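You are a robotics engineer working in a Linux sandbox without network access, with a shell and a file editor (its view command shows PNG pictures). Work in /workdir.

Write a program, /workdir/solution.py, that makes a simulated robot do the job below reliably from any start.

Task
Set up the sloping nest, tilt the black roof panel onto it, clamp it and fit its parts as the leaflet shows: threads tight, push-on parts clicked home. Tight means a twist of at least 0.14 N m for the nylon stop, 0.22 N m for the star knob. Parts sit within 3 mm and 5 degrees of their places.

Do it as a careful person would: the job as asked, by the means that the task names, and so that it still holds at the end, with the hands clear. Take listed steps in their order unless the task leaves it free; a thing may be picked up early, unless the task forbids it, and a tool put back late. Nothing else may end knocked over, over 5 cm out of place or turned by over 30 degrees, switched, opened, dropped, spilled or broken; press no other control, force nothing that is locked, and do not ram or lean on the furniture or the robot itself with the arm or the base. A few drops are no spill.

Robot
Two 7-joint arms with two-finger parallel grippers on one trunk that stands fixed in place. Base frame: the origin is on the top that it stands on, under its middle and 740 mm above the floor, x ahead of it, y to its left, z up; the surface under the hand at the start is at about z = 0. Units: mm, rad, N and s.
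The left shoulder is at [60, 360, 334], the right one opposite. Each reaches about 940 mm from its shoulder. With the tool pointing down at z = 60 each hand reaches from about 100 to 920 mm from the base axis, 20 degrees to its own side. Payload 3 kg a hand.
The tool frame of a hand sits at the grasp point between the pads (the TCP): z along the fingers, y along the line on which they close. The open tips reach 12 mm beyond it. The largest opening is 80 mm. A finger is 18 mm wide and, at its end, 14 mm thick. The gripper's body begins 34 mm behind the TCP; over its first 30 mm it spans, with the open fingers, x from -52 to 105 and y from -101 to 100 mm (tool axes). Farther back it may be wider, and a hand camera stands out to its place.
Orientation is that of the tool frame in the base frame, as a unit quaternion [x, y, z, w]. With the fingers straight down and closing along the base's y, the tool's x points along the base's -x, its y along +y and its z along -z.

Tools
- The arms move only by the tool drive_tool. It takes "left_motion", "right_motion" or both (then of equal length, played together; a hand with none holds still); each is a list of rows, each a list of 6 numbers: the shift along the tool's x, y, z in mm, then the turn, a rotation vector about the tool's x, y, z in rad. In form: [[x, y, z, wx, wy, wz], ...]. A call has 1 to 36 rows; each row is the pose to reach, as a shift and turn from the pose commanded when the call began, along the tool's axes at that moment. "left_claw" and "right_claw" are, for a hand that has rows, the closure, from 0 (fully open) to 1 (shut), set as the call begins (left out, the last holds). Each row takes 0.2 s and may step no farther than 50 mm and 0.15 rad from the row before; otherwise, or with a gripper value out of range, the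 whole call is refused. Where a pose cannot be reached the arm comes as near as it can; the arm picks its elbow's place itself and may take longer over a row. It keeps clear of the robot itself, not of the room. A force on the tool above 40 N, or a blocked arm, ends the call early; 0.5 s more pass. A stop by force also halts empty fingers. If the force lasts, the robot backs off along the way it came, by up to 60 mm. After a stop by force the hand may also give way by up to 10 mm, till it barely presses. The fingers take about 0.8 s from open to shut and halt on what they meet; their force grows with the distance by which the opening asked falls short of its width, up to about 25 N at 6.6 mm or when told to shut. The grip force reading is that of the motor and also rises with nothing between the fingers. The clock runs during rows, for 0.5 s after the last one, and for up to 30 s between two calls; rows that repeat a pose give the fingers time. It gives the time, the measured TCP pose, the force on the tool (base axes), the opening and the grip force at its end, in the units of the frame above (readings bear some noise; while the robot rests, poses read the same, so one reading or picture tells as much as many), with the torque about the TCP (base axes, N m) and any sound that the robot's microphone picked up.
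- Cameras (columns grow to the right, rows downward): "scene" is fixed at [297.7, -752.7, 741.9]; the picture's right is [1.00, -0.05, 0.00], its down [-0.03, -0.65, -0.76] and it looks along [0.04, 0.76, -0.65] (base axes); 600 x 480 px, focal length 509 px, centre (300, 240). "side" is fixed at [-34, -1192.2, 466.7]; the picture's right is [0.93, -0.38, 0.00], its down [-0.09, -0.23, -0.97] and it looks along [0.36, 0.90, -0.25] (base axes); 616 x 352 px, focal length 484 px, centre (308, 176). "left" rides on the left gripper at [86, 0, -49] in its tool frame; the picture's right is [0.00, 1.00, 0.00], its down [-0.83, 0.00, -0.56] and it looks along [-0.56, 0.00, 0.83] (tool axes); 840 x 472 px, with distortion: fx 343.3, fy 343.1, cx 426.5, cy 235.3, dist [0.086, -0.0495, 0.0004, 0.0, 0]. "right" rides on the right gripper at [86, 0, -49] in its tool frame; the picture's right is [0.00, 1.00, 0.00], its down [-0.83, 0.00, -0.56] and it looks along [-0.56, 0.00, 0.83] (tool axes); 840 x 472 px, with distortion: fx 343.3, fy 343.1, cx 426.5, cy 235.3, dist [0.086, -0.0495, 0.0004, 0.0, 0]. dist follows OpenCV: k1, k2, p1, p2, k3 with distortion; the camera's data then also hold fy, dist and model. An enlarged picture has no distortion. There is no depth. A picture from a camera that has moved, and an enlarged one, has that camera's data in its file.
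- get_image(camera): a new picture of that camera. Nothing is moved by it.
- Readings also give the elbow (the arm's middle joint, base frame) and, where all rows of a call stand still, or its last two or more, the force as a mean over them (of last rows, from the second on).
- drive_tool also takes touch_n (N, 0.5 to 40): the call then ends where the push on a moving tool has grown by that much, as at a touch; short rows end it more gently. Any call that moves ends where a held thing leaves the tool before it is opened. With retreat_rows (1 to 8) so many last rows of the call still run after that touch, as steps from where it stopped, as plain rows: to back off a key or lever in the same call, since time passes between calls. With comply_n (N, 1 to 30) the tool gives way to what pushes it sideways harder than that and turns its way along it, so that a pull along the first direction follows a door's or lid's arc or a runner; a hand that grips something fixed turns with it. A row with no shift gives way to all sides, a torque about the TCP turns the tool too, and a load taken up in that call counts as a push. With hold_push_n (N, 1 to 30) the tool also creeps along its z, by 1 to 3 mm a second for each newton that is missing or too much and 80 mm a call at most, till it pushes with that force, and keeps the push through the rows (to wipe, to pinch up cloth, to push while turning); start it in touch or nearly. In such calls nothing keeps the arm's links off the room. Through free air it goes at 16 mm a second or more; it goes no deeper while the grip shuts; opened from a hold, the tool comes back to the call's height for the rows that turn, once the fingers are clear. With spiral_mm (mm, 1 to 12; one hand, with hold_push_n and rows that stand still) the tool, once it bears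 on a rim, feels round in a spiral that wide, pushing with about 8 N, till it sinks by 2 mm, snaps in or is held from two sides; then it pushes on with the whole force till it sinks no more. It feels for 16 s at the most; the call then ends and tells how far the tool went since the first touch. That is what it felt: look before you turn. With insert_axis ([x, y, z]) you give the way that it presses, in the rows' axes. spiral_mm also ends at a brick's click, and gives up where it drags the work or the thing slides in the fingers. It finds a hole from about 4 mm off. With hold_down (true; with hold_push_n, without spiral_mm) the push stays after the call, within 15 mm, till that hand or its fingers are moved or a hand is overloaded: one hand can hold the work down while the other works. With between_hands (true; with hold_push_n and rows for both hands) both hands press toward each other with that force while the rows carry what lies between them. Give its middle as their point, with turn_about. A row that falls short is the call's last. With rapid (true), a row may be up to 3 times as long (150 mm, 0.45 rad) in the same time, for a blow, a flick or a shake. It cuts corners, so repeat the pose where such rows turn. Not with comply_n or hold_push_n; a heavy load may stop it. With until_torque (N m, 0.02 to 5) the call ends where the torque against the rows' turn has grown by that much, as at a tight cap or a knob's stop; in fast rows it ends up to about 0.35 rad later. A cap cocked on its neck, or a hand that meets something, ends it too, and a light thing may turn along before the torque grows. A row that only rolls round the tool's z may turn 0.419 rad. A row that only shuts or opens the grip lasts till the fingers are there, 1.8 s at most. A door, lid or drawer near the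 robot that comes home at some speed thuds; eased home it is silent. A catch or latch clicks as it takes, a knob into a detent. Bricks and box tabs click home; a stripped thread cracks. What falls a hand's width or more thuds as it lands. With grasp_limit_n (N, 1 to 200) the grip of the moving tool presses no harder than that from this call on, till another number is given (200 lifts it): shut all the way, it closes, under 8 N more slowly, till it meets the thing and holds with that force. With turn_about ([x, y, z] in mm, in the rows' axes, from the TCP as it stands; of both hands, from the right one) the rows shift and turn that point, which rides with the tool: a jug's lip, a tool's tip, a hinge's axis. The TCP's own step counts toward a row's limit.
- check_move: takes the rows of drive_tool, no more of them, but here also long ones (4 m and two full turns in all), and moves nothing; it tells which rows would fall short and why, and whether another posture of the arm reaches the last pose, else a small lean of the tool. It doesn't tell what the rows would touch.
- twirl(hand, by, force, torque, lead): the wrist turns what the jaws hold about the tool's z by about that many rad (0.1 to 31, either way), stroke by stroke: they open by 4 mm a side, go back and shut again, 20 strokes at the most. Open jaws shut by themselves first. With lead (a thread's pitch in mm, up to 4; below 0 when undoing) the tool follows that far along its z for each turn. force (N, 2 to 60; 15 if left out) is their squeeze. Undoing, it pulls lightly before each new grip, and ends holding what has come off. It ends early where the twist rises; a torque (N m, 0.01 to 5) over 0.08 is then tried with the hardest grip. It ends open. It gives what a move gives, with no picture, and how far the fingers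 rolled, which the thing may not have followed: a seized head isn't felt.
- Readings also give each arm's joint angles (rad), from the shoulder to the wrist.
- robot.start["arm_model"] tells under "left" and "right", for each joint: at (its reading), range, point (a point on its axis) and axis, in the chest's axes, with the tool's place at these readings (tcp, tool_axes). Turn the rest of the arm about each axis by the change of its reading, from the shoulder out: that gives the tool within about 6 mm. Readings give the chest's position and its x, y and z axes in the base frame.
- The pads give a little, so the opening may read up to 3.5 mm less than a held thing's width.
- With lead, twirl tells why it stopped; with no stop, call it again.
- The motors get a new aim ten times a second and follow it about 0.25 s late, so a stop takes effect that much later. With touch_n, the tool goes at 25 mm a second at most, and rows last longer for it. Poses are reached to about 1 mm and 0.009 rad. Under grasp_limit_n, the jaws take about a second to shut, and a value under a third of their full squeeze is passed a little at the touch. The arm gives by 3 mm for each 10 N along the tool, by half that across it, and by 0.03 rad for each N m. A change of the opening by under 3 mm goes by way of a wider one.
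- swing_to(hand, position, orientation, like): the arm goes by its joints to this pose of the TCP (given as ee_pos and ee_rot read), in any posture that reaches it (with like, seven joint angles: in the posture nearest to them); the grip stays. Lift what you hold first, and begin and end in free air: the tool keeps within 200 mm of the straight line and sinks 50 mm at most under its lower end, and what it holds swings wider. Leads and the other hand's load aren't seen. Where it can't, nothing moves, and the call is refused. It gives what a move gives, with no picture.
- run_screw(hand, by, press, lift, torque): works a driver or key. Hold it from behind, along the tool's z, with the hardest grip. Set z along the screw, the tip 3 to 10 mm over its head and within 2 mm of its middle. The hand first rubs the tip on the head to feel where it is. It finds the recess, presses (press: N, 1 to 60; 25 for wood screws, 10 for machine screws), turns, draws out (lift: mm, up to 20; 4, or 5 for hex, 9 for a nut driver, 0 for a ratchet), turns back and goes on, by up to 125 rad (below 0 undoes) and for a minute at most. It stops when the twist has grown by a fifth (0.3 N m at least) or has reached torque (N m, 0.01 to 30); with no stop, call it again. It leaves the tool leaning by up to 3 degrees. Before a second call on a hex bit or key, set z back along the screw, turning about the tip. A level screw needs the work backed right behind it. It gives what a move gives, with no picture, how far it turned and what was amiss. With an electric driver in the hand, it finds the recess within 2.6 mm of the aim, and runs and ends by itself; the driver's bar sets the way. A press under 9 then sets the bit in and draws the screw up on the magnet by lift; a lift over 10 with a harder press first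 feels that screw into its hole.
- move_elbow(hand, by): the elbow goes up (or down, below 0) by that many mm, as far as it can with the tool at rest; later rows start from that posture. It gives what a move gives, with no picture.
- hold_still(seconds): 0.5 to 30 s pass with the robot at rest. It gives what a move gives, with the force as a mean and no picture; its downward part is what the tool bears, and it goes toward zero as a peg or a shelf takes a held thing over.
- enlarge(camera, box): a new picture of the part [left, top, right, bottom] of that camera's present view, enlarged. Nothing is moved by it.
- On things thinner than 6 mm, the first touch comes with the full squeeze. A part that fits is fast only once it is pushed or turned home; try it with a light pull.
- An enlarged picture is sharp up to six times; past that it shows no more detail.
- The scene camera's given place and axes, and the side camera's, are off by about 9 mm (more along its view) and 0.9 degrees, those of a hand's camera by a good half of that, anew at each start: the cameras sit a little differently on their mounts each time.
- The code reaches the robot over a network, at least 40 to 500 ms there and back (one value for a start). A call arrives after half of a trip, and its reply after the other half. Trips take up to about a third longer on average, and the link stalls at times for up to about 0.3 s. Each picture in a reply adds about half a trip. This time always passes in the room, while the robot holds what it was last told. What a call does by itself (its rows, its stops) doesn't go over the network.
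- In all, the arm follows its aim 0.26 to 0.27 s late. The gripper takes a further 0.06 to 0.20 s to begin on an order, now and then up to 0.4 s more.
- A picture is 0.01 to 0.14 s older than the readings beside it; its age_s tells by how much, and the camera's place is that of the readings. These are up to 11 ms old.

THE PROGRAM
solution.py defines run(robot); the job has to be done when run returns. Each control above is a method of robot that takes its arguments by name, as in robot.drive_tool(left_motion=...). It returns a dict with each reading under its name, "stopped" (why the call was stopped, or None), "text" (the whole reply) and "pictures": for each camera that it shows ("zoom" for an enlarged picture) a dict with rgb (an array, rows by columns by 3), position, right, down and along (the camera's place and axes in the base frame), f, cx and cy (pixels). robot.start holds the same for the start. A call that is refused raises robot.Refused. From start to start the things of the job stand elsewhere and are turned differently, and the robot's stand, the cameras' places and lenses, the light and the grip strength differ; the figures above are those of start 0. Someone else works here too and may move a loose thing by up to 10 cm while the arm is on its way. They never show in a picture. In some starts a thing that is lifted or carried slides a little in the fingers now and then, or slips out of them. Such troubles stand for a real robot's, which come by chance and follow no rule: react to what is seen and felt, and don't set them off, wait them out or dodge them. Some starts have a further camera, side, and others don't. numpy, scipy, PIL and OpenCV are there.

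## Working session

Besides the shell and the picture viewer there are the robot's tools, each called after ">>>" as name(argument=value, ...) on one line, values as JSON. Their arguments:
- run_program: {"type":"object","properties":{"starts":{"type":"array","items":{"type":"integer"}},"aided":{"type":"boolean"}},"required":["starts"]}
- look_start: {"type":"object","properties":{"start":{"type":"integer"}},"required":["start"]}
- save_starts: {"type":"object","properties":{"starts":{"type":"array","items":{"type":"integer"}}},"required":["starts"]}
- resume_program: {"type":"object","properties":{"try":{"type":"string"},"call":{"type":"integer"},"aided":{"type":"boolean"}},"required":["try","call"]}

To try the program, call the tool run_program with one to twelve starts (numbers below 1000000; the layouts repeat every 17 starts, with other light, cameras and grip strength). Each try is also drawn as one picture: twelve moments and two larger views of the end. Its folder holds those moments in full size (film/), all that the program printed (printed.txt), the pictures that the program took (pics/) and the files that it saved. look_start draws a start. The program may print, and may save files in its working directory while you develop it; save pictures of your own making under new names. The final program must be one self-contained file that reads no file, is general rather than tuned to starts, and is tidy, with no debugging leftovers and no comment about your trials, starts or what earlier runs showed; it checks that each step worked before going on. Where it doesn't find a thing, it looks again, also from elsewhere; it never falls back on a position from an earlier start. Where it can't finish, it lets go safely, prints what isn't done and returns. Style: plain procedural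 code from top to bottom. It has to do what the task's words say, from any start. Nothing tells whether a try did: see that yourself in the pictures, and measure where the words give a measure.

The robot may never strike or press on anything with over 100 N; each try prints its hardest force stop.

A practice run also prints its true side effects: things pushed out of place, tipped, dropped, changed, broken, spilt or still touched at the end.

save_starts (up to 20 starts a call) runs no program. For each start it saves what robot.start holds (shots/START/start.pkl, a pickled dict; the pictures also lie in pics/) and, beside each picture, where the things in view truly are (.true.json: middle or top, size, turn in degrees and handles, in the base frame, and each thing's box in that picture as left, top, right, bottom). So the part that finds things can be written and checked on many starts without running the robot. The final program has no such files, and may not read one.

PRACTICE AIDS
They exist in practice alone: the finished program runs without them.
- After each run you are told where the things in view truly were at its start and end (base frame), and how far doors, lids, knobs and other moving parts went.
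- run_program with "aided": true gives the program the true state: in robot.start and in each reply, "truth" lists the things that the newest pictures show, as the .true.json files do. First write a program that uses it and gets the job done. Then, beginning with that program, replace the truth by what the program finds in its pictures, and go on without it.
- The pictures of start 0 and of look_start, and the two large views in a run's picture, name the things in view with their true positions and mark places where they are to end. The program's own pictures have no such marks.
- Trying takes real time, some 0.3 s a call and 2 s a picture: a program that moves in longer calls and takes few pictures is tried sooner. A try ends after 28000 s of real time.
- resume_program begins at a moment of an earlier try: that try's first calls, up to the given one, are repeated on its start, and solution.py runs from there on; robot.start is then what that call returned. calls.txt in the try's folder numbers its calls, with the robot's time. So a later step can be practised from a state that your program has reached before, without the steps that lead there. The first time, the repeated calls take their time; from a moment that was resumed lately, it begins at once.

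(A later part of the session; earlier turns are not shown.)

```bash
cd /workdir && cat src/4_vision.py src/5_parts.py
```

```text
# ---------------------------------------------------------------- fitting shapes to pictures

def camera_pose(picture):
    axes = np.c_[picture["right"], picture["down"], picture["along"]]
    return frame(Rotation.from_matrix(axes).as_matrix(), picture["position"])


def photograph(hand, around=None):
    """An undistorted picture from a hand, wide or around some points, with the camera's corrected pose as "eye"."""
    lens = job["lens"][hand]
    full = np.array(lens["size"])
    size, centre = 0.86 * full, (full[0] / 2, 0)
    if around is not None:
        pixels = project(dict(lens, eye=tool(hand) @ job["mount"][hand] @ job["mount_error"][hand]), around)
        size = full * np.clip(((np.ptp(pixels, axis=0) + 90) / full).max(), 0.5, 1)
        centre = (pixels.min(0) + pixels.max(0)) / 2
    corner = np.clip(centre - size / 2, 0, full - size)
    box = [int(value) for value in (*corner, *(corner + size))]
    picture = dict(job["robot"].enlarge(camera=hand, box=box)["pictures"]["zoom"])
    picture.update(hand=hand, tool=tool(hand), width=opening(hand), given=camera_pose(picture),
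                   eye=camera_pose(picture) @ job["mount_error"][hand])
    return develop(picture)


def develop(picture):
    picture["tone"] = 100 * np.log(cv2.GaussianBlur(picture["rgb"].astype(np.float32), (0, 0), 0.8) + 60)
    picture["fingers"] = [block(*box, spacing=50) for box in finger_boxes(picture["width"])]
    picture["floor"] = max(1.2, 4 * np.median(norm(picture["tone"][:, 2:] - picture["tone"][:, :-2], axis=2) / 2))
    return picture


def project(picture, points):
    seen = moved(inv(picture["eye"]), points)
    return picture["f"] * seen[..., :2] / np.maximum(seen[..., 2:], 1) + (picture["cx"] - 0.5, picture["cy"] - 0.5)


def in_frame(picture, pixels, margin=3):
    height, width = picture["rgb"].shape[:2]
    return ((pixels > margin) & (pixels < (width - 1 - margin, height - 1 - margin))).all(-1)


def sample(picture, layer, points):
    """What a layer of a picture holds where points appear in it."""
    u, v = np.clip(np.round(project(picture, points)), 0, np.subtract(layer.shape[1::-1], 1)).astype(int).T
    return layer[v, u]


def behind(points, eye, solids, pose, grow):
    """Which points the solids at a pose, grown by some mm, hide from an eye."""
    points, eye = moved(inv(pose), points), moved(inv(pose), eye)
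    hidden = np.zeros(len(points), bool)
    for body in solids:
        here = points @ body["normals"].T - body["offsets"] - grow
        there = body["normals"] @ eye - body["offsets"] - grow
        crossing = here / np.where(here == there, 1e-9, here - there)
        enters = np.where(here >= there, crossing, 0).max(1, initial=0)
        hidden |= enters < np.where(here < there, crossing, 1).min(1, initial=1)
    return hidden


def visible_edges(picture, form, pose, screens=()):
    """Edge samples of a shape that a picture should show: indices, pixels and normals in the picture."""
    eye = picture["eye"][:3, 3]
    sight = moved(inv(pose), eye) - form["point"]
    front_a, front_b = (sight * form["face_a"]).sum(1) > 0, (sight * form["face_b"]).sum(1) > 0
    points = moved(pose, form["point"])
    i = np.flatnonzero(((front_a != front_b) | (form["sharp"] & front_a)) & (form["weight"] > 0)
                       & in_frame(picture, project(picture, points)))
    for screen in [(form["solids"], pose, -0.05), (picture["fingers"], picture["tool"], 1.0), *screens]:
        i = i[~behind(points[i], eye, *screen)]
    pixels = project(picture, points[i])
    along = unit(project(picture, moved(pose, form["point"][i] + 0.1 * form["way"][i])) - pixels)
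    return i, pixels, along[:, ::-1] * (1, -1)


def edge_offsets(picture, pixels, normals, span):
    """Where the picture has sharp edges across each sample, in pixels along its normal; 1000 fills the gaps."""
    steps = np.arange(-span - 5, span + 6)
    spots = pixels[:, None] + steps[:, None] * normals[:, None]
    left, centre, right = (cv2.remap(picture["tone"], np.float32(spots + aside * normals[:, None, ::-1] * (1, -1)), None,
                                     cv2.INTER_CUBIC, borderMode=cv2.BORDER_REPLICATE) for aside in (-1.5, 0, 1.5))
    profile = (left + centre + right) / 3
    slope = norm(profile[:, 2:] - profile[:, :-2], axis=2) / 2
    before, at, after = slope[:, 3:-5], slope[:, 4:-4], slope[:, 5:-3]
    peak = ((at >= before) & (at > after) & (at > picture["floor"]) & (at > 0.2 * at.max(1, keepdims=True))
            & (cv2.morphologyEx(slope, cv2.MORPH_TOPHAT, np.ones((1, 7)))[:, 4:-4] > 0.4 * picture["floor"])
            & (norm(right - left, axis=2)[:, 5:-5] / 3 < 0.55 * at))
    return np.where(peak, steps[5:-5] + 0.5 * (before - after) / np.minimum(before - 2 * at + after, -1e-6), 1000)


def refine(form, pose, pictures, freedom, axes=None, spans=(6, 4, 3), screens=()):
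    """Pulls a shape's edges onto those in the pictures; gives its pose and the share of edges found.

    freedom: how far it may plausibly shift (mm) and turn (degrees) along the axes of the pose "axes".
    """
    scale = np.r_[freedom[:3], np.radians(freedom[3:])]
    axes = (pose if axes is None else axes)[:3, :3]
    total, support = np.zeros(6), 0.0
    for span in spans:
        views = []
        for picture in pictures:
            i, pixels, normals = visible_edges(picture, form, pose, screens)
            if len(i) > 12:
                coarse = max(1.0, picture["f"] / norm(moved(pose, form["middle"]) - picture["eye"][:3, 3]) / 2.5)
                offsets = edge_offsets(picture, pixels, normals, int(span * coarse))
                views.append((picture, i, pixels, normals, offsets, coarse))
        if not views:
            return pose, 0.0
        for _ in range(4):
            pivot = frame(axes, moved(pose, form["middle"]))
            misses, slopes, weights = [], [], []
            for picture, i, pixels, normals, offsets, coarse in views:
                points = moved(pose, form["point"][i])
                now = project(picture, points)
                miss = ((now - pixels) * normals).sum(1)[:, None] - offsets
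                push = np.stack([((project(picture, points + 0.01 * axis) - now) * normals).sum(1) / 0.01
                                 for axis in axes.T], 1)
                misses.append(miss[np.arange(len(i)), np.abs(miss).argmin(1)] / coarse)
                slopes.append(np.c_[push, np.cross(moved(inv(pivot), points), push)] * scale / coarse)
                weights.append(form["weight"][i])
            miss, slope, weight = np.concatenate(misses), np.concatenate(slopes), np.concatenate(weights)
            support = weight[np.abs(miss) < 1].sum() / weight.sum()
            weighted = slope.T * weight / (1 + (miss / (0.28 * span)) ** 2) ** 2
            change = -np.linalg.solve(weighted @ slope + np.eye(6), weighted @ miss + total)
            total += change
            pose = pivot @ from_row(change * scale) @ inv(pivot) @ pose
    return pose, support


def edge_maps(picture):
    """For eight directions, each pixel's distance to the nearest edge that runs that way."""
    if "edge_maps" not in picture:
        tone = picture["tone"]
        gx, gy = cv2.Sobel(tone, cv2.CV_32F, 1, 0) / 8, cv2.Sobel(tone, cv2.CV_32F, 0, 1) / 8
        edges = cv2.Canny((gx * 50).astype(np.int16), (gy * 50).astype(np.int16), 35 * picture["floor"],
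                          70 * picture["floor"], L2gradient=True) > 0
        direction = np.arctan2(2 * (gx * gy).sum(2), (gx * gx - gy * gy).sum(2)) * 4 / np.pi
        picture["edge_maps"] = np.array([
            cv2.distanceTransform(np.uint8(~edges | (np.abs((direction - k + 4) % 8 - 4) > 0.9)), cv2.DIST_L2, 3)
            for k in range(8)])
    return picture["edge_maps"]


def likely_poses(form, poses, shifts, picture, blur, count, screens=(), least=0.0):
    """Tries poses under all shifts and gives the best few, with edges matched to within about blur mm."""
    maps, ranked = edge_maps(picture), []
    for pose in poses:
        i, _, normals = visible_edges(picture, form, pose, screens)
        if len(i) < 12:
            continue
        some = slice(None, None, 1 + len(i) // 200)
        i, bins = i[some], np.round(np.arctan2(normals[some, 1], normals[some, 0]) * 8 / np.pi).astype(int) % 8
        pixels = project(picture, moved(pose, form["point"][i]) + shifts[:, None])
        inside = in_frame(picture, pixels)
        u, v = np.moveaxis(np.round(pixels * inside[..., None]).astype(int), -1, 0)
        spread = blur * picture["f"] / norm(moved(pose, form["middle"]) - picture["eye"][:3, 3])
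        scores = (inside / (1 + (np.minimum(maps[bins, v, u], 99) / spread) ** 2)) @ form["weight"][i]
        ranked.append((scores.max() / form["weight"][i].sum(), shift(*shifts[scores.argmax()]) @ pose))
    return [pose for score, pose in sorted(ranked, key=lambda entry: -entry[0])[:count] if score > least]


def grid(axis_a, reach_a, axis_b, reach_b, pitch):
    """Shifts that cover a rectangle."""
    a, b = np.meshgrid(np.arange(-reach_a, reach_a + 0.1, pitch), np.arange(-reach_b, reach_b + 0.1, pitch))
    return np.outer(a, axis_a) + np.outer(b, axis_b)


def best_fit(form, guesses, pictures, freedom, **options):
    fits = [refine(form, guess, pictures, freedom, **options) for guess in guesses]
    return max(fits, key=lambda fit: fit[1], default=(None, 0.0))


# ---------------------------------------------------------------- finding the nest

def look(hand, eye, target, headings=(0, 40, -40, 90, -90)):
    """Takes a wide picture of a point from a place, with the first heading that the arm can manage."""
    goals = []
    along = unit(np.subtract(target, eye))
    for heading in headings:
        right = turn("z", heading)[:3, 1]
        right = unit(right - along * (right @ along))
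        goals.append(frame(np.c_[right, np.cross(along, right), along], eye) @ inv(job["mount"][hand]))
    postures, slack = postures_for(hand, goals)
    for posture in postures[slack > 0.08]:
        if job["nest"] is None:
            arrived = swing(hand, posture)
        else:
            make_room(hand, forward(hand, posture)[0][0])
            arrived = clearance(hand, [posture], surroundings())[0] > 25 and travel(hand, posture)
        if arrived:
            set_fingers(hand, 80)
            return photograph(hand)
    return None


def find_nest():
    """Draws both hands back and up, then searches the bench for the nest from above."""
    for hand in HANDS:
        side = np.sign(job["arm"][hand]["point"][0, 1])
        drive(hand, shift(400, tool(hand)[1, 3], 420) @ DOWN, 40)
        drive(hand, shift(400, side * 560, 420) @ DOWN, 40)
    for hand, y in (("right", 100), ("left", 200), ("right", -120), ("left", 20)):
        waiting = joints(hand)
        picture = look(hand, (300, y, 540), (420, y, 100))
        if picture is not None:
            poses = [shift(420, y, 0) @ turn("z", heading) @ NEST_RISE for heading in range(-30, 31, 3)]
            guesses = likely_poses(NEST, poses, grid((1, 0, 0), 160, (0, 1, 0), 240, 8), picture, 5, 3)
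            pose, support = best_fit(NEST, guesses, [picture], (20, 20, 8, 1, 1, 5), axes=np.eye(4), spans=(10, 6, 4, 3))
            if support > 0.55:
                job["nest"] = pose
                return
        swing(hand, waiting)
    raise RuntimeError("the nest was not found")


def solve_mounts(pictures, search):
    """Makes all views of the nest agree, looking for it up to search mm from where it is thought to be."""
    sightings = []
    for picture in pictures:
        poses = [shift(0, 0, z) @ job["nest"] for z in np.arange(-search, search + 1, 6)]
        guesses = likely_poses(NEST, poses, grid((1, 0, 0), search, (0, 1, 0), search, 3), picture, 2, 3)
        pose, support = best_fit(NEST, guesses, [picture], (20, 20, 20, 3, 3, 3), spans=(10, 6, 4, 3, 2))
        if support > 0.6:
            sightings.append((picture, inv(picture["eye"]) @ pose))
    if any(sum(picture["hand"] == hand for picture, _ in sightings) < 3 for hand in HANDS):
        raise RuntimeError("the cameras did not show the nest well enough")

    def unpack(x):
        return {"left": from_row(x[:6]), "right": from_row(x[6:12])}, from_row(x[12:]) @ NEST_RISE

    def disagreement(x):
        errors, nest = unpack(x)
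        rows = [to_row(inv(nest) @ picture["given"] @ errors[picture["hand"]] @ seen) for picture, seen in sightings]
        stands_on_bench = x[14:17] * (1, 400, 400)
        return np.r_[(np.array(rows) * (1, 1, 1, 200, 200, 200)).ravel(), stands_on_bench]

    start = np.r_[np.zeros(12), to_row(job["nest"] @ inv(NEST_RISE))]
    solution = least_squares(disagreement, start, x_scale="jac", loss="soft_l1", f_scale=0.4).x
    job["mount_error"], job["nest"] = unpack(solution)
    for picture in pictures:
        picture["eye"] = picture["given"] @ job["mount_error"][picture["hand"]]


def calibrate():
    """Views the nest from many sides, to locate it exactly and learn how each camera sits on its hand."""
    middle = job["nest"][:3, 3]
    views = [((-110, 0, 280), (0,)), ((-60, -150, 270), (75, 45, 20)), ((10, 0, 310), (0, 30, -30)),
             ((-60, 150, 270), (-75, -45, -20)), ((-200, 0, 220), (0, 30, -30)), ((-70, 0, 300), (140, -140, 100, -100))]
    pictures = [look(hand, middle + offset, middle + (10, 0, 0), headings)
                for hand in reversed(HANDS) for offset, headings in views]
    pictures = [picture for picture in pictures if picture]
    for search in (36, 0):
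        solve_mounts(pictures, search)
    plate = moved(job["nest"], grid((1, 0, 0), 60, (0, 1, 0), 60, 10))
    for hand in HANDS:
        greys = [sample(picture, picture["rgb"], plate) for picture in pictures if picture["hand"] == hand]
        job["grey"][hand] = np.median(np.concatenate(greys), 0)


def look_down(target, height=400, aside=(0, 0)):
    """A wide picture of a point from about above it, by the nearer hand that can take it."""
    for ahead in (0, 70, -70, 140, -140, 220):
        for hand in sorted(HANDS, key=lambda hand: effort(hand, target)):
            picture = look(hand, np.add(target, (ahead + aside[0], aside[1], height)), target)
            if picture:
                return picture
    return None


# ---------------------------------------------------------------- finding the parts

def middle_of(part):
    return moved(part["pose"], KINDS[part["kind"]]["shape"]["middle"])


def large_screens():
    """The large bodies that may hide any place: solids, their pose and a margin."""
    screens = [(NEST["solids"][:1], job["nest"], -0.5), (TRUNK, np.eye(4), 0),
               ([LEAFLET, *NEST_FOOT["solids"]], job["nest"] @ inv(NEST_RISE), 0)]
    return screens + ([] if job["panel"] is None else [(PANEL["solids"][:1], job["panel"], -0.5)])


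def screens_at(point, ignored=None):
    """The known things that may hide something at a point."""
    screens = [(NEST["solids"], job["nest"], -0.5)]
    if job["panel"] is not None:
        screens.append((PANEL["solids"], job["panel"], -0.5))
    screens += [(KINDS[part["kind"]]["shape"]["solids"], part["pose"], 0.5)
                for part in job["loose"] + job["fitted"] if part is not ignored]
    near = [([body for body in solids if norm(moved(pose, body["point"]) - point, axis=1).min() < 70], pose, grow)
            for solids, pose, grow in screens]
    return large_screens() + [screen for screen in near if screen[0]]


def in_sight(picture, points, screens):
    seen = in_frame(picture, project(picture, points))
    for screen in [(picture["fingers"], picture["tool"], 1.0), *screens]:
        seen[seen] = ~behind(points[seen], picture["eye"][:3, 3], *screen)
    return seen


def tinted(picture, colour):
    """Which pixels have a colour."""
    if "chroma" not in picture:
        level = np.log((cv2.GaussianBlur(picture["rgb"].astype(np.float32), (0, 0), 1.5) + 8)
                       / (job["grey"][picture["hand"]] + 8))
        picture["chroma"] = level[..., 0] - level[..., 1] + 1j * (level[..., 2] - level[..., 1])
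        picture["lightness"] = picture["rgb"][..., 1] / (cv2.medianBlur(picture["rgb"][..., 1].copy(), 151) + 1.0)
    if colour not in picture:
        hue, spread, least, most, lightness = colour
        off_hue = np.abs((np.angle(picture["chroma"], deg=True) - hue + 180) % 360 - 180)
        saturation = np.abs(picture["chroma"])
        picture[colour] = np.float32((off_hue <= spread) & (saturation >= least) & (saturation <= most)
                                     & (picture["lightness"] >= lightness))
    return picture[colour]


def share_tinted(pictures, colour, points, screens):
    """The share of some points that show in a colour, of those that are in sight."""
    tints = np.concatenate([sample(picture, tinted(picture, colour), points[in_sight(picture, points, screens)])
                            for picture in pictures])
    return tints.sum() / max(len(tints), 0.2 * len(points))


def fit_part(kind, guesses, pictures, freedom, axes, screens):
    """The best pose of a part near some guesses, and how well its edges and its colour match there (0 to 1)."""
    form = KINDS[kind]["shape"]
    pose, support = best_fit(form, guesses, pictures, freedom, axes=axes, screens=screens)
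    if support == 0:
        return None, 0.0
    inner = moved(pose, form["inner"])
    return pose, support * min(1.0, share_tinted(pictures, KINDS[kind]["colour"], inner, screens) / 0.4)


def attitudes(kind, fallen):
    """The ways a part can rest with its middle over the origin of a surface: upright, or else fallen over."""
    form, alike = KINDS[kind]["shape"], KINDS[kind]["alike"]
    tips = [np.eye(4)]
    if fallen:
        tips = [turn("x", 180), turn("y", 90)]
        if len(alike) <= 2:
            tips += [turn("y", -90), turn("x", 90), turn("x", -90)]
        if kind == "star knob":
            tips += [turn("y", 69)]
    poses = []
    for tip in tips:
        x, y, _ = moved(tip, form["middle"])
        rest = shift(-x, -y, -moved(tip, form["point"])[:, 2].min()) @ tip
        headings = range(0, 360 // len(alike) if abs(tip[2, 2]) > 0.99 else 360, 5 if kind == "motor" else 10)
        poses.append([turn("z", heading) @ rest for heading in headings])
    return poses


def sightings(kind, poses, cells, pictures):
    """Where on the bench the pictures show a part in one of some poses, with how well each matches."""
    form, colour = KINDS[kind]["shape"], KINDS[kind]["colour"]
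    size = norm(form["cloud"] - form["middle"], axis=1).max()
    around = lathe([(size + 6, 0), (size + 14, 0.1)])["corners"]
    middles = cells + moved(poses[0], form["middle"])
    promising = []
    for picture in pictures:
        maps, scale = edge_maps(picture), picture["f"] / picture["eye"][2, 3]
        hopeful = ((np.maximum(maps[:4], maps[4:]).min(0) < min(size, 20) * scale)
                   & (cv2.blur(tinted(picture, colour), (15, 15)) > 0.35)
                   & (cv2.blur(tinted(picture, BENCH_COLOUR), (int(3 * size * scale),) * 2) > 0.2))
        promising.append(sample(picture, hopeful, middles) & in_frame(picture, project(picture, middles)))
    middles, promising = middles[np.any(promising, 0)], np.array(promising)[:, np.any(promising, 0)]
    steepness = np.array([unit(picture["eye"][:3, 3] - middles)[:, 2] * in_sight(picture, middles, large_screens())
                          * in_frame(picture, project(picture, middles), 15) for picture in pictures])
    chosen = np.flatnonzero(promising[steepness.argmax(0), np.arange(len(middles))] & steepness.any(0))
    tiles = np.floor(middles[chosen] / 48) @ (1000, 1, 0)
    found = []
    for tile in np.unique(tiles):
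        i = chosen[tiles == tile]
        centre = i[len(i) // 2]
        views = [pictures[k] for k in np.argsort(-steepness[:, centre])[:3] if steepness[k, centre] > 0]
        guesses = likely_poses(form, [shift(*middles[centre, :2], 0) @ pose for pose in poses],
                               middles[i] - middles[centre], views[0], 2.5, 4, large_screens()[:1], least=0.45)
        if guesses:
            screens = screens_at(middles[centre])
            guesses = likely_poses(form, guesses, grid((1, 0, 0), 4, (0, 1, 0), 4, 0.8), views[0], 1, 3, screens)
            pose, match = fit_part(kind, guesses, views, (5, 5, 0.02, 0.02, 0.02, 10), np.eye(4), screens)
            if match > 0.35:
                bench = share_tinted(views, BENCH_COLOUR, around + moved(pose, form["middle"]), screens)
                shown = max(in_sight(view, moved(pose, form["cloud"]), screens).mean() for view in views)
                found.append(dict(kind=kind, pose=pose, match=match * shown * min(1.0, bench / 0.65)))
    return found


def missing():
    """The kinds of the parts whose whereabouts are not known, once for each part."""
    kinds = [kind for kind, _ in NEST_STEPS + CLAMP_STEPS + PANEL_STEPS]
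    for part in job["loose"] + job["fitted"]:
        kinds.remove(part["kind"])
    return kinds


def overlap(part, known):
    points = moved(inv(known["pose"]) @ part["pose"], KINDS[part["kind"]]["shape"]["inner"])
    return any(outside(body, points).min() < 0 for body in KINDS[known["kind"]]["shape"]["solids"])


def discover(pictures, fallen=False):
    """Adds to the loose parts those missing ones that the pictures show, the large ones first."""
    cells = grid((1, 0, 0), 440, (0, 1, 0), 720, 3) + job["nest"][:3, 3] * (1, 1, 0)
    for kind in sorted(set(missing()), key=lambda kind: -np.ptp(KINDS[kind]["shape"]["cloud"][:, 0])):
        found = [part for poses in attitudes(kind, fallen) for part in sightings(kind, poses, cells, pictures)]
        for part in sorted(found, key=lambda part: -part["match"]):
            if part["match"] > 0.38 and kind in missing() and not any(overlap(part, known) for known in job["loose"]):
                job["loose"].append(part)


def survey():
    """Looks over the bench for the missing parts: from high up, then from nearer and from other sides."""
    nest = job["nest"][:3, 3] * (1, 1, 0)
    usual = [(-190, 130), (-190, -130), (-190, -390), (-20, -400), (130, -350)]
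    wider = [(-230, 300), (-60, 420), (130, 380), (-300, 0), (-60, -580), (250, -480)]
    pictures = []
    for places, height, aside in ((usual, 400, (0, 0)), (usual, 300, (-30, -60)), (wider, 400, (0, 0))):
        if missing():
            pictures += filter(None, [look_down(nest + (x, y, 0), height, aside) for x, y in places])
            discover(pictures)
            discover(pictures, fallen=True)


def fit_panel(guesses, pictures, freedom):
    screens = [(NEST["solids"], job["nest"], -0.5)]
    screens += [(KINDS[part["kind"]]["shape"]["solids"], part["pose"], 0.5) for part in job["fitted"]]
    return best_fit(PANEL, guesses, pictures, freedom, spans=(10, 6, 4, 3, 2), screens=screens)


def find_panel():
    """Locates the panel on its bearers, left of the nest."""
    for offset in ((-35, 355, 0), (0, 450, 0), (-120, 300, 0), (90, 330, 0)):
        place = job["nest"][:3, 3] * (1, 1, 0) + offset
        picture = look_down(place, 440)
        if picture:
            poses = [shift(*place[:2], BEARER_HEIGHT) @ turn("z", heading) for heading in range(0, 360, 5)]
            guesses = likely_poses(PANEL, poses, grid((1, 0, 0), 150, (0, 1, 0), 150, 5), picture, 4, 4)
            pose, support = fit_panel(guesses, [picture], (10, 10, 1, 0.3, 0.3, 5))
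            if support > 0.68:
                job["panel"] = pose
                return
    raise RuntimeError("the roof panel was not found")
```

```bash
cd /workdir && cat src/6_grasps.py src/7_handling.py src/8_init.py
```

```text
# ---------------------------------------------------------------- planning a grasp

SPARE = 10  # how much wider than a part the fingers open
SPARE_CRAMPED = 6
# Twists of the upper arm and the forearm: relaxed, with the elbow swung aside, and with the wrist flipped over.
RELAXED = [(0, 0)]
SWUNG = RELAXED + [(0.7, 0), (1.3, 0), (-0.7, 0)]
CONTORTED = SWUNG + [(0, 2.6), (0.5, 2.6), (-0.5, -2.6)]


def hover(pose):
    """Where the tool waits and looks before it goes down to a pose on the bench."""
    return shift(0, 0, 40) @ pose @ shift(0, 0, -30)


def hover_over(kind, place):
    """Where a held part waits before it goes into its place."""
    return shift(0, 0, 25) @ place @ shift(0, 0, KINDS[kind]["entry"] + 10)


def grasp_on(kind, yaw=0, tilt=0, height=0):
    """The tool's pose in the frame of a part that it holds."""
    y, heights = KINDS[kind]["grip"]
    return shift(0, y, max(height, heights[0] + min(abs(tilt) / 7, 3))) @ turn("z", 90 + yaw) @ turn("y", 180 + tilt)


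def load_box(kind, grasp):
    """The x, y and z ranges that a held part takes up in the tool's frame."""
    points = moved(inv(grasp), KINDS[kind]["shape"]["point"])
    return np.c_[points.min(0), points.max(0)].ravel()


def width_of(kind, grasp):
    return np.ptp(load_box(kind, grasp)[2:4])


def off_bench(pose):
    """A tool pose lifted as far as the fingertips need to clear the bench."""
    return shift(0, 0, max(0, 2.5 - moved(pose, [(-9, 0, 12), (9, 0, 12)])[:, 2].min())) @ pose


def way_gap(goal, start, width, around):
    """The least gap that a hand leaves on its way in to a goal, up to 20 mm."""
    gap = 20
    for share in (0, 0.25, 0.6, 1):
        if gap > 1.5:
            gap = min(gap, hand_gap(goal + share * (start - goal), width, around, tips=2.5))
    return gap


def approaches(hand, goals, hovers, width, ignored=None, manners=SWUNG):
    """For ways in from hovering poses to goals: the posture to hover in, and the way's cost (inf if barred)."""
    goals, hovers, around = np.array(goals), np.array(hovers), surroundings(ignored)
    gaps = np.array([way_gap(goal, start, width, around) for goal, start in zip(goals, hovers)])
    best, costs = np.zeros((len(goals), 7)), np.full(len(goals), np.inf)
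    for manner in manners:
        i = np.flatnonzero((gaps > 1.5) & (costs > 1.5))
        if len(i):
            postures, slack = postures_for(hand, hovers[i], manner)
            finals, final_slack = solve(hand, goals[i], postures)
            others = parked(other(hand), wrist_of(goals[i]))
            room = np.minimum(arm_gaps(hand, postures, others, around), arm_gaps(hand, finals, others, around))
            slack = np.where(np.abs(finals - postures).max(1) < 0.8, np.minimum(slack, final_slack), -1)
            cost = (12 / np.clip(room, 1, 40) + 0.15 / np.clip(slack, 0.01, 0.5) + 0.8 * norm(manner)
                    + 0.05 * np.abs(postures - joints(hand)).max(1))
            better = (room > 1.5) & (slack > 0.04) & (cost < costs[i])
            best[i[better]], costs[i[better]] = postures[better], cost[better]
    return best, costs + 10 / np.maximum(gaps, 1)


def taking(hand, part, goals, width, manners=SWUNG):
    """The approaches to tool poses on the bench; those like one that has failed cost more."""
    postures, costs = approaches(hand, goals, [hover(goal) for goal in goals], width, part, manners)
    return postures, costs + [repeats(hand, goal) for goal in goals]


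def placing(hand, kind, places, grasps):
    goals = [place @ grasp for place, grasp in zip(places, grasps)]
    hovers = [hover_over(kind, place) @ grasp for place, grasp in zip(places, grasps)]
    postures, costs = approaches(hand, goals, hovers, width_of(kind, grasps[0]) + SPARE)
    return postures, costs + [repeats(hand, goal) for goal in goals]


def repeats(hand, goal):
    return sum(3 for by, pose in job["failed"] if by == hand and np.less(apart(goal, pose), (25, 22)).all())


def plan_direct(parts, place, most=10):
    """The best way, if any costs less than most, to take one of some parts straight to a place."""
    kind, best = parts[0]["kind"], None
    alike, heights = KINDS[kind]["alike"], KINDS[kind]["grip"][1]
    yaws = sorted({(yaw + flip) % 360 for yaw in alike for flip in (0, 180)})
    for tilt, height, hand in product((0, -15, 15, -30, 30), heights, HANDS):
        extra = abs(tilt) / 30 + 0.4 * heights.index(height) + effort(hand, place[:3, 3]) / 1000
        if most < extra + 3:
            continue
        grasps = [grasp_on(kind, yaw, tilt, height) for yaw in yaws]
        width = width_of(kind, grasps[0]) + SPARE
        ends = placing(hand, kind, [place] * len(yaws), grasps)[1]
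        ends = extra + np.array([min(ends[yaws.index((yaw + step) % 360)] for step in alike) for yaw in yaws])
        for part in parts:
            if part["pose"][2, 2] > 0.7 and ends.min() + 1.1 < most:
                postures, costs = taking(hand, part, [part["pose"] @ grasp for grasp in grasps], width)
                i = np.argmin(costs + ends)
                if costs[i] + ends[i] < most:
                    most = costs[i] + ends[i]
                    best = dict(part=part, hand=hand, grasp=grasps[i], skew=np.eye(4), width=width, posture=postures[i],
                                cost=most)
    return best


def plan_any(part):
    """The best way, if any, to take a part at all, as nearly from its top as can be.

    The search draws grasps at random, then again round those with the most room. A grasp's skew is how far
    the fingers are out of square with the part; they square it as they shut.
    """
    kind, best, least, around = part["kind"], None, np.inf, surroundings(part)
    alike, heights = KINDS[kind]["alike"], KINDS[kind]["grip"][1]
    tipped = 50 if part["pose"][2, 2] > 0.7 else 180
    low, high = np.array([(-tipped, tipped), (heights[0], heights[-1]), (-1, 1), (-9, 9), (-10, 10)]).T
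    for crosswise in (0,) if alike is ROUND else (0, 90):
        yaws = [yaw + flip + crosswise for yaw in alike for flip in (0, 180)
                if abs((part["pose"] @ grasp_on(kind, yaw + crosswise))[2, 1]) < 0.1]
        reach_along = 0.35 * np.abs(load_box(kind, grasp_on(kind, crosswise))[:2]).min()
        width = width_of(kind, grasp_on(kind, crosswise)) + SPARE_CRAMPED
        if not yaws or width > 80:
            continue
        tried, draws = [], np.c_[job["dice"].choice(yaws, 900), job["dice"].uniform(low, high, (900, 5))]
        for _ in range(3):
            for draw in draws:
                yaw, tilt, height, along, roll, twist = draw
                grasp = shift(*turn("z", yaw)[:3, 1] * along * reach_along) @ grasp_on(kind, yaw, tilt, height)
                goal, skew = off_bench(part["pose"] @ grasp), turn("xz", (roll, twist))
                if lean(goal, DOWN) < 55:
                    tried.append((way_gap(goal @ skew, hover(goal @ skew), width, around), draw, goal, skew))
            tried.sort(key=lambda entry: -min(entry[0], 6) + job["dice"].uniform())
            if len(tried) < 120 or tried[119][0] > 5:
                break
            draws = np.repeat([draw for _, draw, _, _ in tried[:60]], 10, 0)
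            draws[:, 1:] = np.clip(job["dice"].normal(draws[:, 1:], (5, 1.5, 0.4, 3, 5)), low, high)
        tried = tried[:120]
        for hand in HANDS if tried else ():
            postures, costs = taking(hand, part, [goal @ skew for _, _, goal, skew in tried], width, CONTORTED)
            costs += [np.abs(draw) @ (0, 0.05, 0.05, 0.5, 0.06, 0.04) for _, draw, _, _ in tried]
            i = np.argmin(costs)
            if costs[i] < least:
                least = costs[i]
                best = dict(part=part, hand=hand, grasp=inv(part["pose"]) @ tried[i][2], skew=tried[i][3], width=width,
                            posture=postures[i], cost=least, gap=tried[i][0], draw=tried[i][1])
    return best


def open_spots():
    """Some places on the bench, far apart, that have room around them and that both hands reach well."""
    spots, taken = grid((1, 0, 0), 240, (0, 1, 0), 420, 20) + (400, -120, 0), surroundings()[0] * (1, 1, 0)
    room = np.array([norm(taken - spot, axis=1).min() for spot in spots])
    x, y, _ = moved(NEST_RISE @ inv(job["nest"]), spots).T
    merit = np.where((room < 45) | ((x > -140) & (y > -240)), -np.inf, np.minimum(room, 120))
    for hand in HANDS:
        distance = norm(spots[:, :2] - job["arm"][hand]["point"][0, :2], axis=1)
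        merit -= 0.7 * np.abs(distance - np.clip(distance, 340, 720))
    chosen = []
    while len(chosen) < 5 and merit.max() > -np.inf:
        chosen.append(spots[merit.argmax()])
        merit[norm(spots - chosen[-1], axis=1) < 70] = -np.inf
    return chosen


def plan_rest(hand, kind, grasp, place):
    """Where to set a held part down for a better grasp, upright if it can be: its pose and a posture, or None."""
    fallback, spots, cloud = None, open_spots(), surroundings()[0]
    for poses in attitudes(kind, False) + attitudes(kind, True)[::-1]:
        for spot in spots:
            rests = [shift(*spot) @ turn("z", heading) @ poses[0] for heading in range(0, 360, 30)]
            postures, costs = taking(hand, None, [off_bench(rest @ grasp) for rest in rests], width_of(kind, grasp) + SPARE)
            usable = [i for i in np.argsort(costs)
                      if costs[i] < 8 and box_gaps([load_box(kind, np.eye(4))], moved(inv(rests[i]), cloud)).min() > 15]
            for i in usable[:1 if len(KINDS[kind]["alike"]) > 2 else None]:
                fallback = fallback or (rests[i], postures[i])
                if rests[i][2, 2] < 0.7 or plan_direct([dict(kind=kind, pose=rests[i])], place, 8):
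                    return rests[i], postures[i]
        if fallback:
            break
    return fallback


def plan_strokes(hand, kind, place):
    """The turns of a part about its stud, from as it is held, between which the hand has room to roll; or None."""
    arm, around, rolls = job["arm"][hand], surroundings(), np.arange(-180, 181, 15)
    goals = np.array([place @ turn("z", -roll) @ grasp_on(kind) for roll in rolls])
    seeds = joints(hand) + np.outer(np.radians(rolls), np.eye(7)[6]) * (arm["axis"][6] @ arm["tool"][:3, 2])
    postures, slack = solve(hand, goals, seeds)
    room = np.minimum(arm_gaps(hand, postures, joints(other(hand)), around),
                      [hand_gap(goal, width_of(kind, grasp_on(kind)) + SPARE, around, tips=2.5) for goal in goals])
    room = np.where(np.abs(postures - seeds)[:, 6] < 2, np.minimum(room, 60 * slack), -99)
    for least, steps in ((6, 8), (6, 4), (2, 4), (0, 2)):
        spans = [room[i:i + steps + 1].min() for i in range(len(rolls) - steps)]
        first = np.argmax(np.minimum(spans, 20) - np.abs(rolls[:-steps]) / 100)
        if spans[first] > least:
            return rolls[first], rolls[first + steps]
    return None


# ---------------------------------------------------------------- taking and carrying a part

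def forget(part):
    job["loose"] = [known for known in job["loose"] if known is not part]


def confirm(part, picture):
    """Corrects a loose part's pose from a near picture; tells whether it may still be there."""
    form, screens = KINDS[part["kind"]]["shape"], screens_at(middle_of(part), part)
    if in_sight(picture, moved(part["pose"], form["cloud"]), screens).mean() < 0.3:
        return True
    pivot = shift(*middle_of(part))
    spin = 0 if KINDS[part["kind"]]["alike"] is ROUND and abs(part["pose"][2, 2]) > 0.99 else 15
    poses = [pivot @ turn("z", angle) @ inv(pivot) @ part["pose"] for angle in range(-spin, spin + 1, 3)]
    guesses = likely_poses(form, poses, grid((1, 0, 0), 8, (0, 1, 0), 8, 0.8), picture, 0.8, 2, screens)
    pose, match = fit_part(part["kind"], guesses + [part["pose"]], [picture], (3, 3, 0.02, 0.02, 0.02, spin / 2 + 0.01),
                           np.eye(4), screens)
    if match > 0.45:
        part["pose"] = pose
    return match > 0.45


def pick(plan):
    """Takes a loose part as planned and lifts it; tells whether it is in the hand."""
    part, hand, aim = plan["part"], plan["hand"], plan["grasp"] @ plan["skew"]
    make_room(hand, part["pose"] @ aim)
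    set_fingers(hand, plan["width"])
    if not travel(hand, plan["posture"]) or not can_reach(hand, part["pose"] @ aim):
        job["failed"].append((hand, part["pose"] @ aim))
        return False
    there = confirm(part, photograph(hand))
    forget(part)
    if not there:
        return False
    goal = part["pose"] @ aim
    way_in = hover(goal)[:3, 3] - goal[:3, 3]
    reach(hand, hover(goal), 2)
    if (drive(hand, shift(*0.45 * way_in) @ goal, 5, touch_n=6) and drive(hand, goal, 5, touch_n=6)
            and reach(hand, goal, touch_n=6)):
        set_fingers(hand, 0)
    if not holding(hand):
        job["failed"].append((hand, goal))
    drive(hand, hover(goal), 10)
    return holding(hand)


def in_hand(hand, kind, grasp):
    """The grasp on a held part as the hand's camera shows it, or None."""
    form, now, expected = KINDS[kind]["shape"], tool(hand), inv(grasp)
    picture = photograph(hand, moved(now @ expected, form["cloud"]))
    poses = [now @ turn("y", tilt) @ expected for tilt in range(-24, 25, 4)]
    guesses = likely_poses(form, poses, grid(now[:3, 0], 12, now[:3, 2], 12, 0.75), picture, 0.6, 3)
    pose, match = fit_part(kind, guesses + [now @ expected], [picture], (2, 0.5, 2, 0.5, 4, 0.5), now, [])
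    return inv(pose) @ now if match > 0.4 else None


def carry(hand, kind, grasp, place):
    """Brings a held part over its place; gives the place turned as the part will go in, or None."""
    places = [place @ turn("z", step) for step in KINDS[kind]["alike"]]
    for _ in range(3):
        postures, costs = placing(hand, kind, places, [grasp] * len(places))
        i = np.argmin(costs)
        if costs[i] == np.inf:
            break
        make_room(hand, places[i] @ grasp)
        if travel(hand, postures[i], load_box(kind, grasp)) and can_reach(hand, places[i] @ grasp):
            return places[i]
        if not holding(hand):
            break
        job["failed"].append((hand, places[i] @ grasp))
    return None


def set_down(hand, kind, grasp, place):
    """Stands a held part on a free spot of the bench, from where it can be taken better."""
    for _ in range(3):
        rest, posture = plan_rest(hand, kind, grasp, place) or (None, None)
        if rest is None:
            break
        make_room(hand, rest @ grasp)
        arrived = travel(hand, posture, load_box(kind, grasp))
        if not holding(hand):
            return
        if arrived:
            seen = in_hand(hand, kind, grasp)
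            goal = off_bench(rest @ (grasp if seen is None else seen))
            drive(hand, shift(0, 0, 25) @ goal, 15)
            drive(hand, shift(0, 0, -6) @ goal, 2.5, touch_n=3)
            set_fingers(hand, width_of(kind, grasp) + 2 * SPARE)
            drive(hand, hover(goal), 12)
            job["loose"].append(dict(kind=kind, pose=rest))
            return
        job["failed"].append((hand, rest @ grasp))
    raise RuntimeError(f"no spot was found to set the {kind} down")


# ---------------------------------------------------------------- fitting a part

def height_over(place, pose):
    return (inv(place) @ pose)[2, 3]


def insert(hand, kind, grasp, place):
    """Lowers a held part into its place and pushes it home; tells whether it went in."""
    spec, held = KINDS[kind], inv(grasp)
    axis, deep = (-held[:3, 2]).tolist(), spec["entry"] - 3.5 if "torque" in spec else 2.5
    reach(hand, place @ shift(0, 0, spec["entry"] + 3) @ grasp, 0.4, 10)
    job["heard"] = []
    drive(hand, place @ shift(0, 0, -2) @ grasp, 2, touch_n=4)
    log('   h touch', _show(inv(place) @ tool(hand) @ held))
    stay(hand, 8, hold_push_n=10, insert_axis=axis)
    log('   h push', _show(inv(place) @ tool(hand) @ held))
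    if height_over(place, tool(hand) @ held) > deep:
        stay(hand, 4, hold_push_n=18, spiral_mm=4, insert_axis=axis)
        log('   h spiral', _show(inv(place) @ tool(hand) @ held))
    if "snaps" in spec and not job["heard"]:
        stay(hand, 8, hold_push_n=22, insert_axis=axis)
        log('   h push2', _show(inv(place) @ tool(hand) @ held))
    return height_over(place, tool(hand) @ held) < deep


def tighten(hand, kind, place):
    """Screws down the part between the open fingers, stroke by stroke; tells whether it came tight."""
    across = (inv(place) @ tool(hand))[:2, 1]
    place = place @ turn("z", np.degrees(np.arctan2(-across[1], -across[0])))
    height = KINDS[kind]["entry"] - 5
    first, last = plan_strokes(hand, kind, place @ shift(0, 0, height)) or (0, 30)
    roll = 0
    for _ in range(80):
        grasps = [turn("z", -angle) @ grasp_on(kind) for angle in np.linspace(roll, first, int(abs(roll - first) / 90) + 2)]
        for grasp in grasps[1:-1]:
            drive(hand, place @ shift(0, 0, height) @ grasp, 45)
        if not reach(hand, place @ shift(0, 0, height) @ grasps[-1], 0.8, 45):
            break
        reply = command("twirl", hand=hand, by=float(np.radians(last - first)), force=20, torque=KINDS[kind]["torque"], lead=1.5)
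        height, roll = max(0, height_over(place, tool(hand) @ inv(grasp_on(kind)))), last
        log('   h twirl', _show(inv(place) @ tool(hand) @ inv(grasp_on(kind))))
        if "rose to the torque" in reply["text"]:
            return True
    return False


def seen_at(hand, kind, place):
    """Where a hand's picture shows a part at its place, or None."""
    form = KINDS[kind]["shape"]
    picture, screens = photograph(hand, moved(place, form["cloud"])), screens_at(place[:3, 3])
    poses = [place @ turn("z", spin) for spin in (range(0, 60, 6) if kind == "star knob" else (0,))]
    guesses = likely_poses(form, poses, np.outer(np.arange(-1, 12, 0.5), place[:3, 2]), picture, 0.8, 2, screens)
    pose, match = fit_part(kind, guesses, [picture], (0.5, 0.5, 3, 1, 1, 3), place, screens)
    print(kind, _show(inv(place) @ pose) if match else None, round(match, 2), job["heard"])
    return pose if match > 0.4 else None


def fit(kind, place):
    """Finds a part, brings it to its place and fastens it there."""
    for _ in range(12):
        if not any(part["kind"] == kind for part in job["loose"]):
            survey()
        parts = [part for part in job["loose"] if part["kind"] == kind]
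        if not parts:
            raise RuntimeError(f"a {kind} was not found")
        direct = plan_direct(parts, place)
        plan = direct or next(filter(None, map(plan_any, parts)), None)
        if not plan or not pick(plan):
            print('pick failed', kind, bool(plan))
            continue
        hand, grasp = plan["hand"], plan["grasp"]
        turned = carry(hand, kind, grasp, place) if direct else None
        if not holding(hand):
            print('lost', kind)
            continue
        seen = None if turned is None else in_hand(hand, kind, grasp)
        if seen is None:
            print('relay', kind, bool(direct), turned is not None)
            set_down(hand, kind, grasp, place)
            continue
        log('   in hand', _show(grasp @ inv(seen)))
        went = insert(hand, kind, seen, turned)
        set_fingers(hand, width_of(kind, grasp) + SPARE)
        if "torque" in KINDS[kind]:
            went = went, tighten(hand, kind, turned)
        drive(hand, hover_over(kind, turned) @ shift(0, 0, 10) @ inv(turned) @ tool(hand), 10)
        print(went, end=' ')
        seen_at(hand, kind, turned)
        job["fitted"].append(dict(kind=kind, pose=turned))
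        return
    raise RuntimeError(f"a {kind} could not be fitted")


# ---------------------------------------------------------------- the panel

PANEL_PLACE = shift(-0.7, 0, 27.8)
# One finger on the motor's dowel and one on the high edge: the firm hold that is nearest to the panel's middle.
PANEL_GRASP = shift(44, 19, 6.3) @ turn("y", 6) @ turn("z", -90) @ DOWN @ shift(0, 30.5, -12)
PANEL_WIDTH = 61


def view_panel():
    """Measures the panel's pose from two sides."""
    middle = job["panel"][:3, 3]
    pictures = [look_down(middle, 290, (-110, y)) for y in (70, -70)]
    pictures = [picture for picture in pictures if picture]
    pose, support = fit_panel([job["panel"]], pictures, (5, 5, 5, 2, 2, 2))
    print('panel', _show(inv(job["nest"]) @ pose), round(support, 2))
    job["panel"] = pose


def place_panel():
    hand, place = "left", job["nest"] @ PANEL_PLACE
    make_room(hand, place @ PANEL_GRASP)
    options = []
    for grasp in (PANEL_GRASP, PANEL_GRASP @ turn("z", 180)):
        posture, slack = postures_for(hand, [hover(job["panel"] @ grasp)])
        final, final_slack = solve(hand, [place @ grasp], posture)
        log('   panel option', posture, slack, final, final_slack)
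        options.append((min(slack[0], final_slack[0]) - (abs(final - posture)[0, 6] > 3.2), grasp, posture[0]))
    _, grasp, posture = max(options, key=lambda option: option[0])
    travel(hand, posture)
    set_fingers(hand, PANEL_WIDTH + 10)
    start, support = fit_panel([job["panel"]], [photograph(hand)], (2, 2, 1, 0.3, 0.3, 1))
    reach(hand, start @ grasp @ shift(0, 0, -15), 0.4)
    drive(hand, start @ grasp @ shift(0, 0, 2), 1.5, touch_n=2.5)
    log('   panel touch', _show(inv(start @ grasp) @ tool(hand)))
    set_fingers(hand, 0)
    job["panel"] = None
    drive(hand, shift(0, 0, 15) @ start @ grasp, 3)
    aside = job["nest"] @ shift(60, 400, 80)
    drive(hand, frame(start[:3, :3], (*aside[:2, 3], 110)) @ grasp, 10)
    drive(hand, aside @ grasp, 18)
    drive(hand, job["nest"] @ shift(60, 0, 80) @ grasp, 14)
    drive(hand, job["nest"] @ shift(6, 0, 72) @ grasp, 10)
    pose, support = fit_panel([tool(hand) @ inv(grasp)], [photograph(hand, moved(tool(hand) @ inv(grasp), PANEL["cloud"]))], (2, 2, 2, 2, 2, 2))
    log('   panel in hand', _show(grasp @ inv(tool(hand)) @ pose), support)
    grasp = inv(pose) @ tool(hand)
    reach(hand, place @ shift(3, 0, 36) @ grasp, 0.4)
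    drive(hand, place @ shift(2.5, 0, 4) @ grasp, 3, touch_n=5)
    drive(hand, place @ shift(0.3, 0, 2) @ grasp, 1, touch_n=5)
    drive(hand, place @ shift(0, 0, -3) @ grasp, 1, touch_n=6)
    log('   panel down', _show(inv(place) @ tool(hand) @ inv(grasp)))
    set_fingers(hand, PANEL_WIDTH + 10)
    drive(hand, hover(tool(hand)), 12)
    job["panel"] = place
    view_panel()


def begin(robot):
    start = robot.start
    job.clear()
    job.update(robot=robot, readings=start, heard=[], nest=None, panel=None, loose=[], fitted=[], grey={},
               failed=[], dice=np.random.default_rng(0),
               arm={hand: read_arm(start, hand) for hand in HANDS},
               mount_error={hand: np.eye(4) for hand in HANDS})
    job["mount"] = {hand: inv(tool(hand)) @ camera_pose(start["pictures"][hand]) for hand in HANDS}
    job["lens"] = {hand: dict(f=picture["f"], cx=picture["cx"], cy=picture["cy"], size=picture["rgb"].shape[1::-1])
                   for hand, picture in start["pictures"].items()}
```

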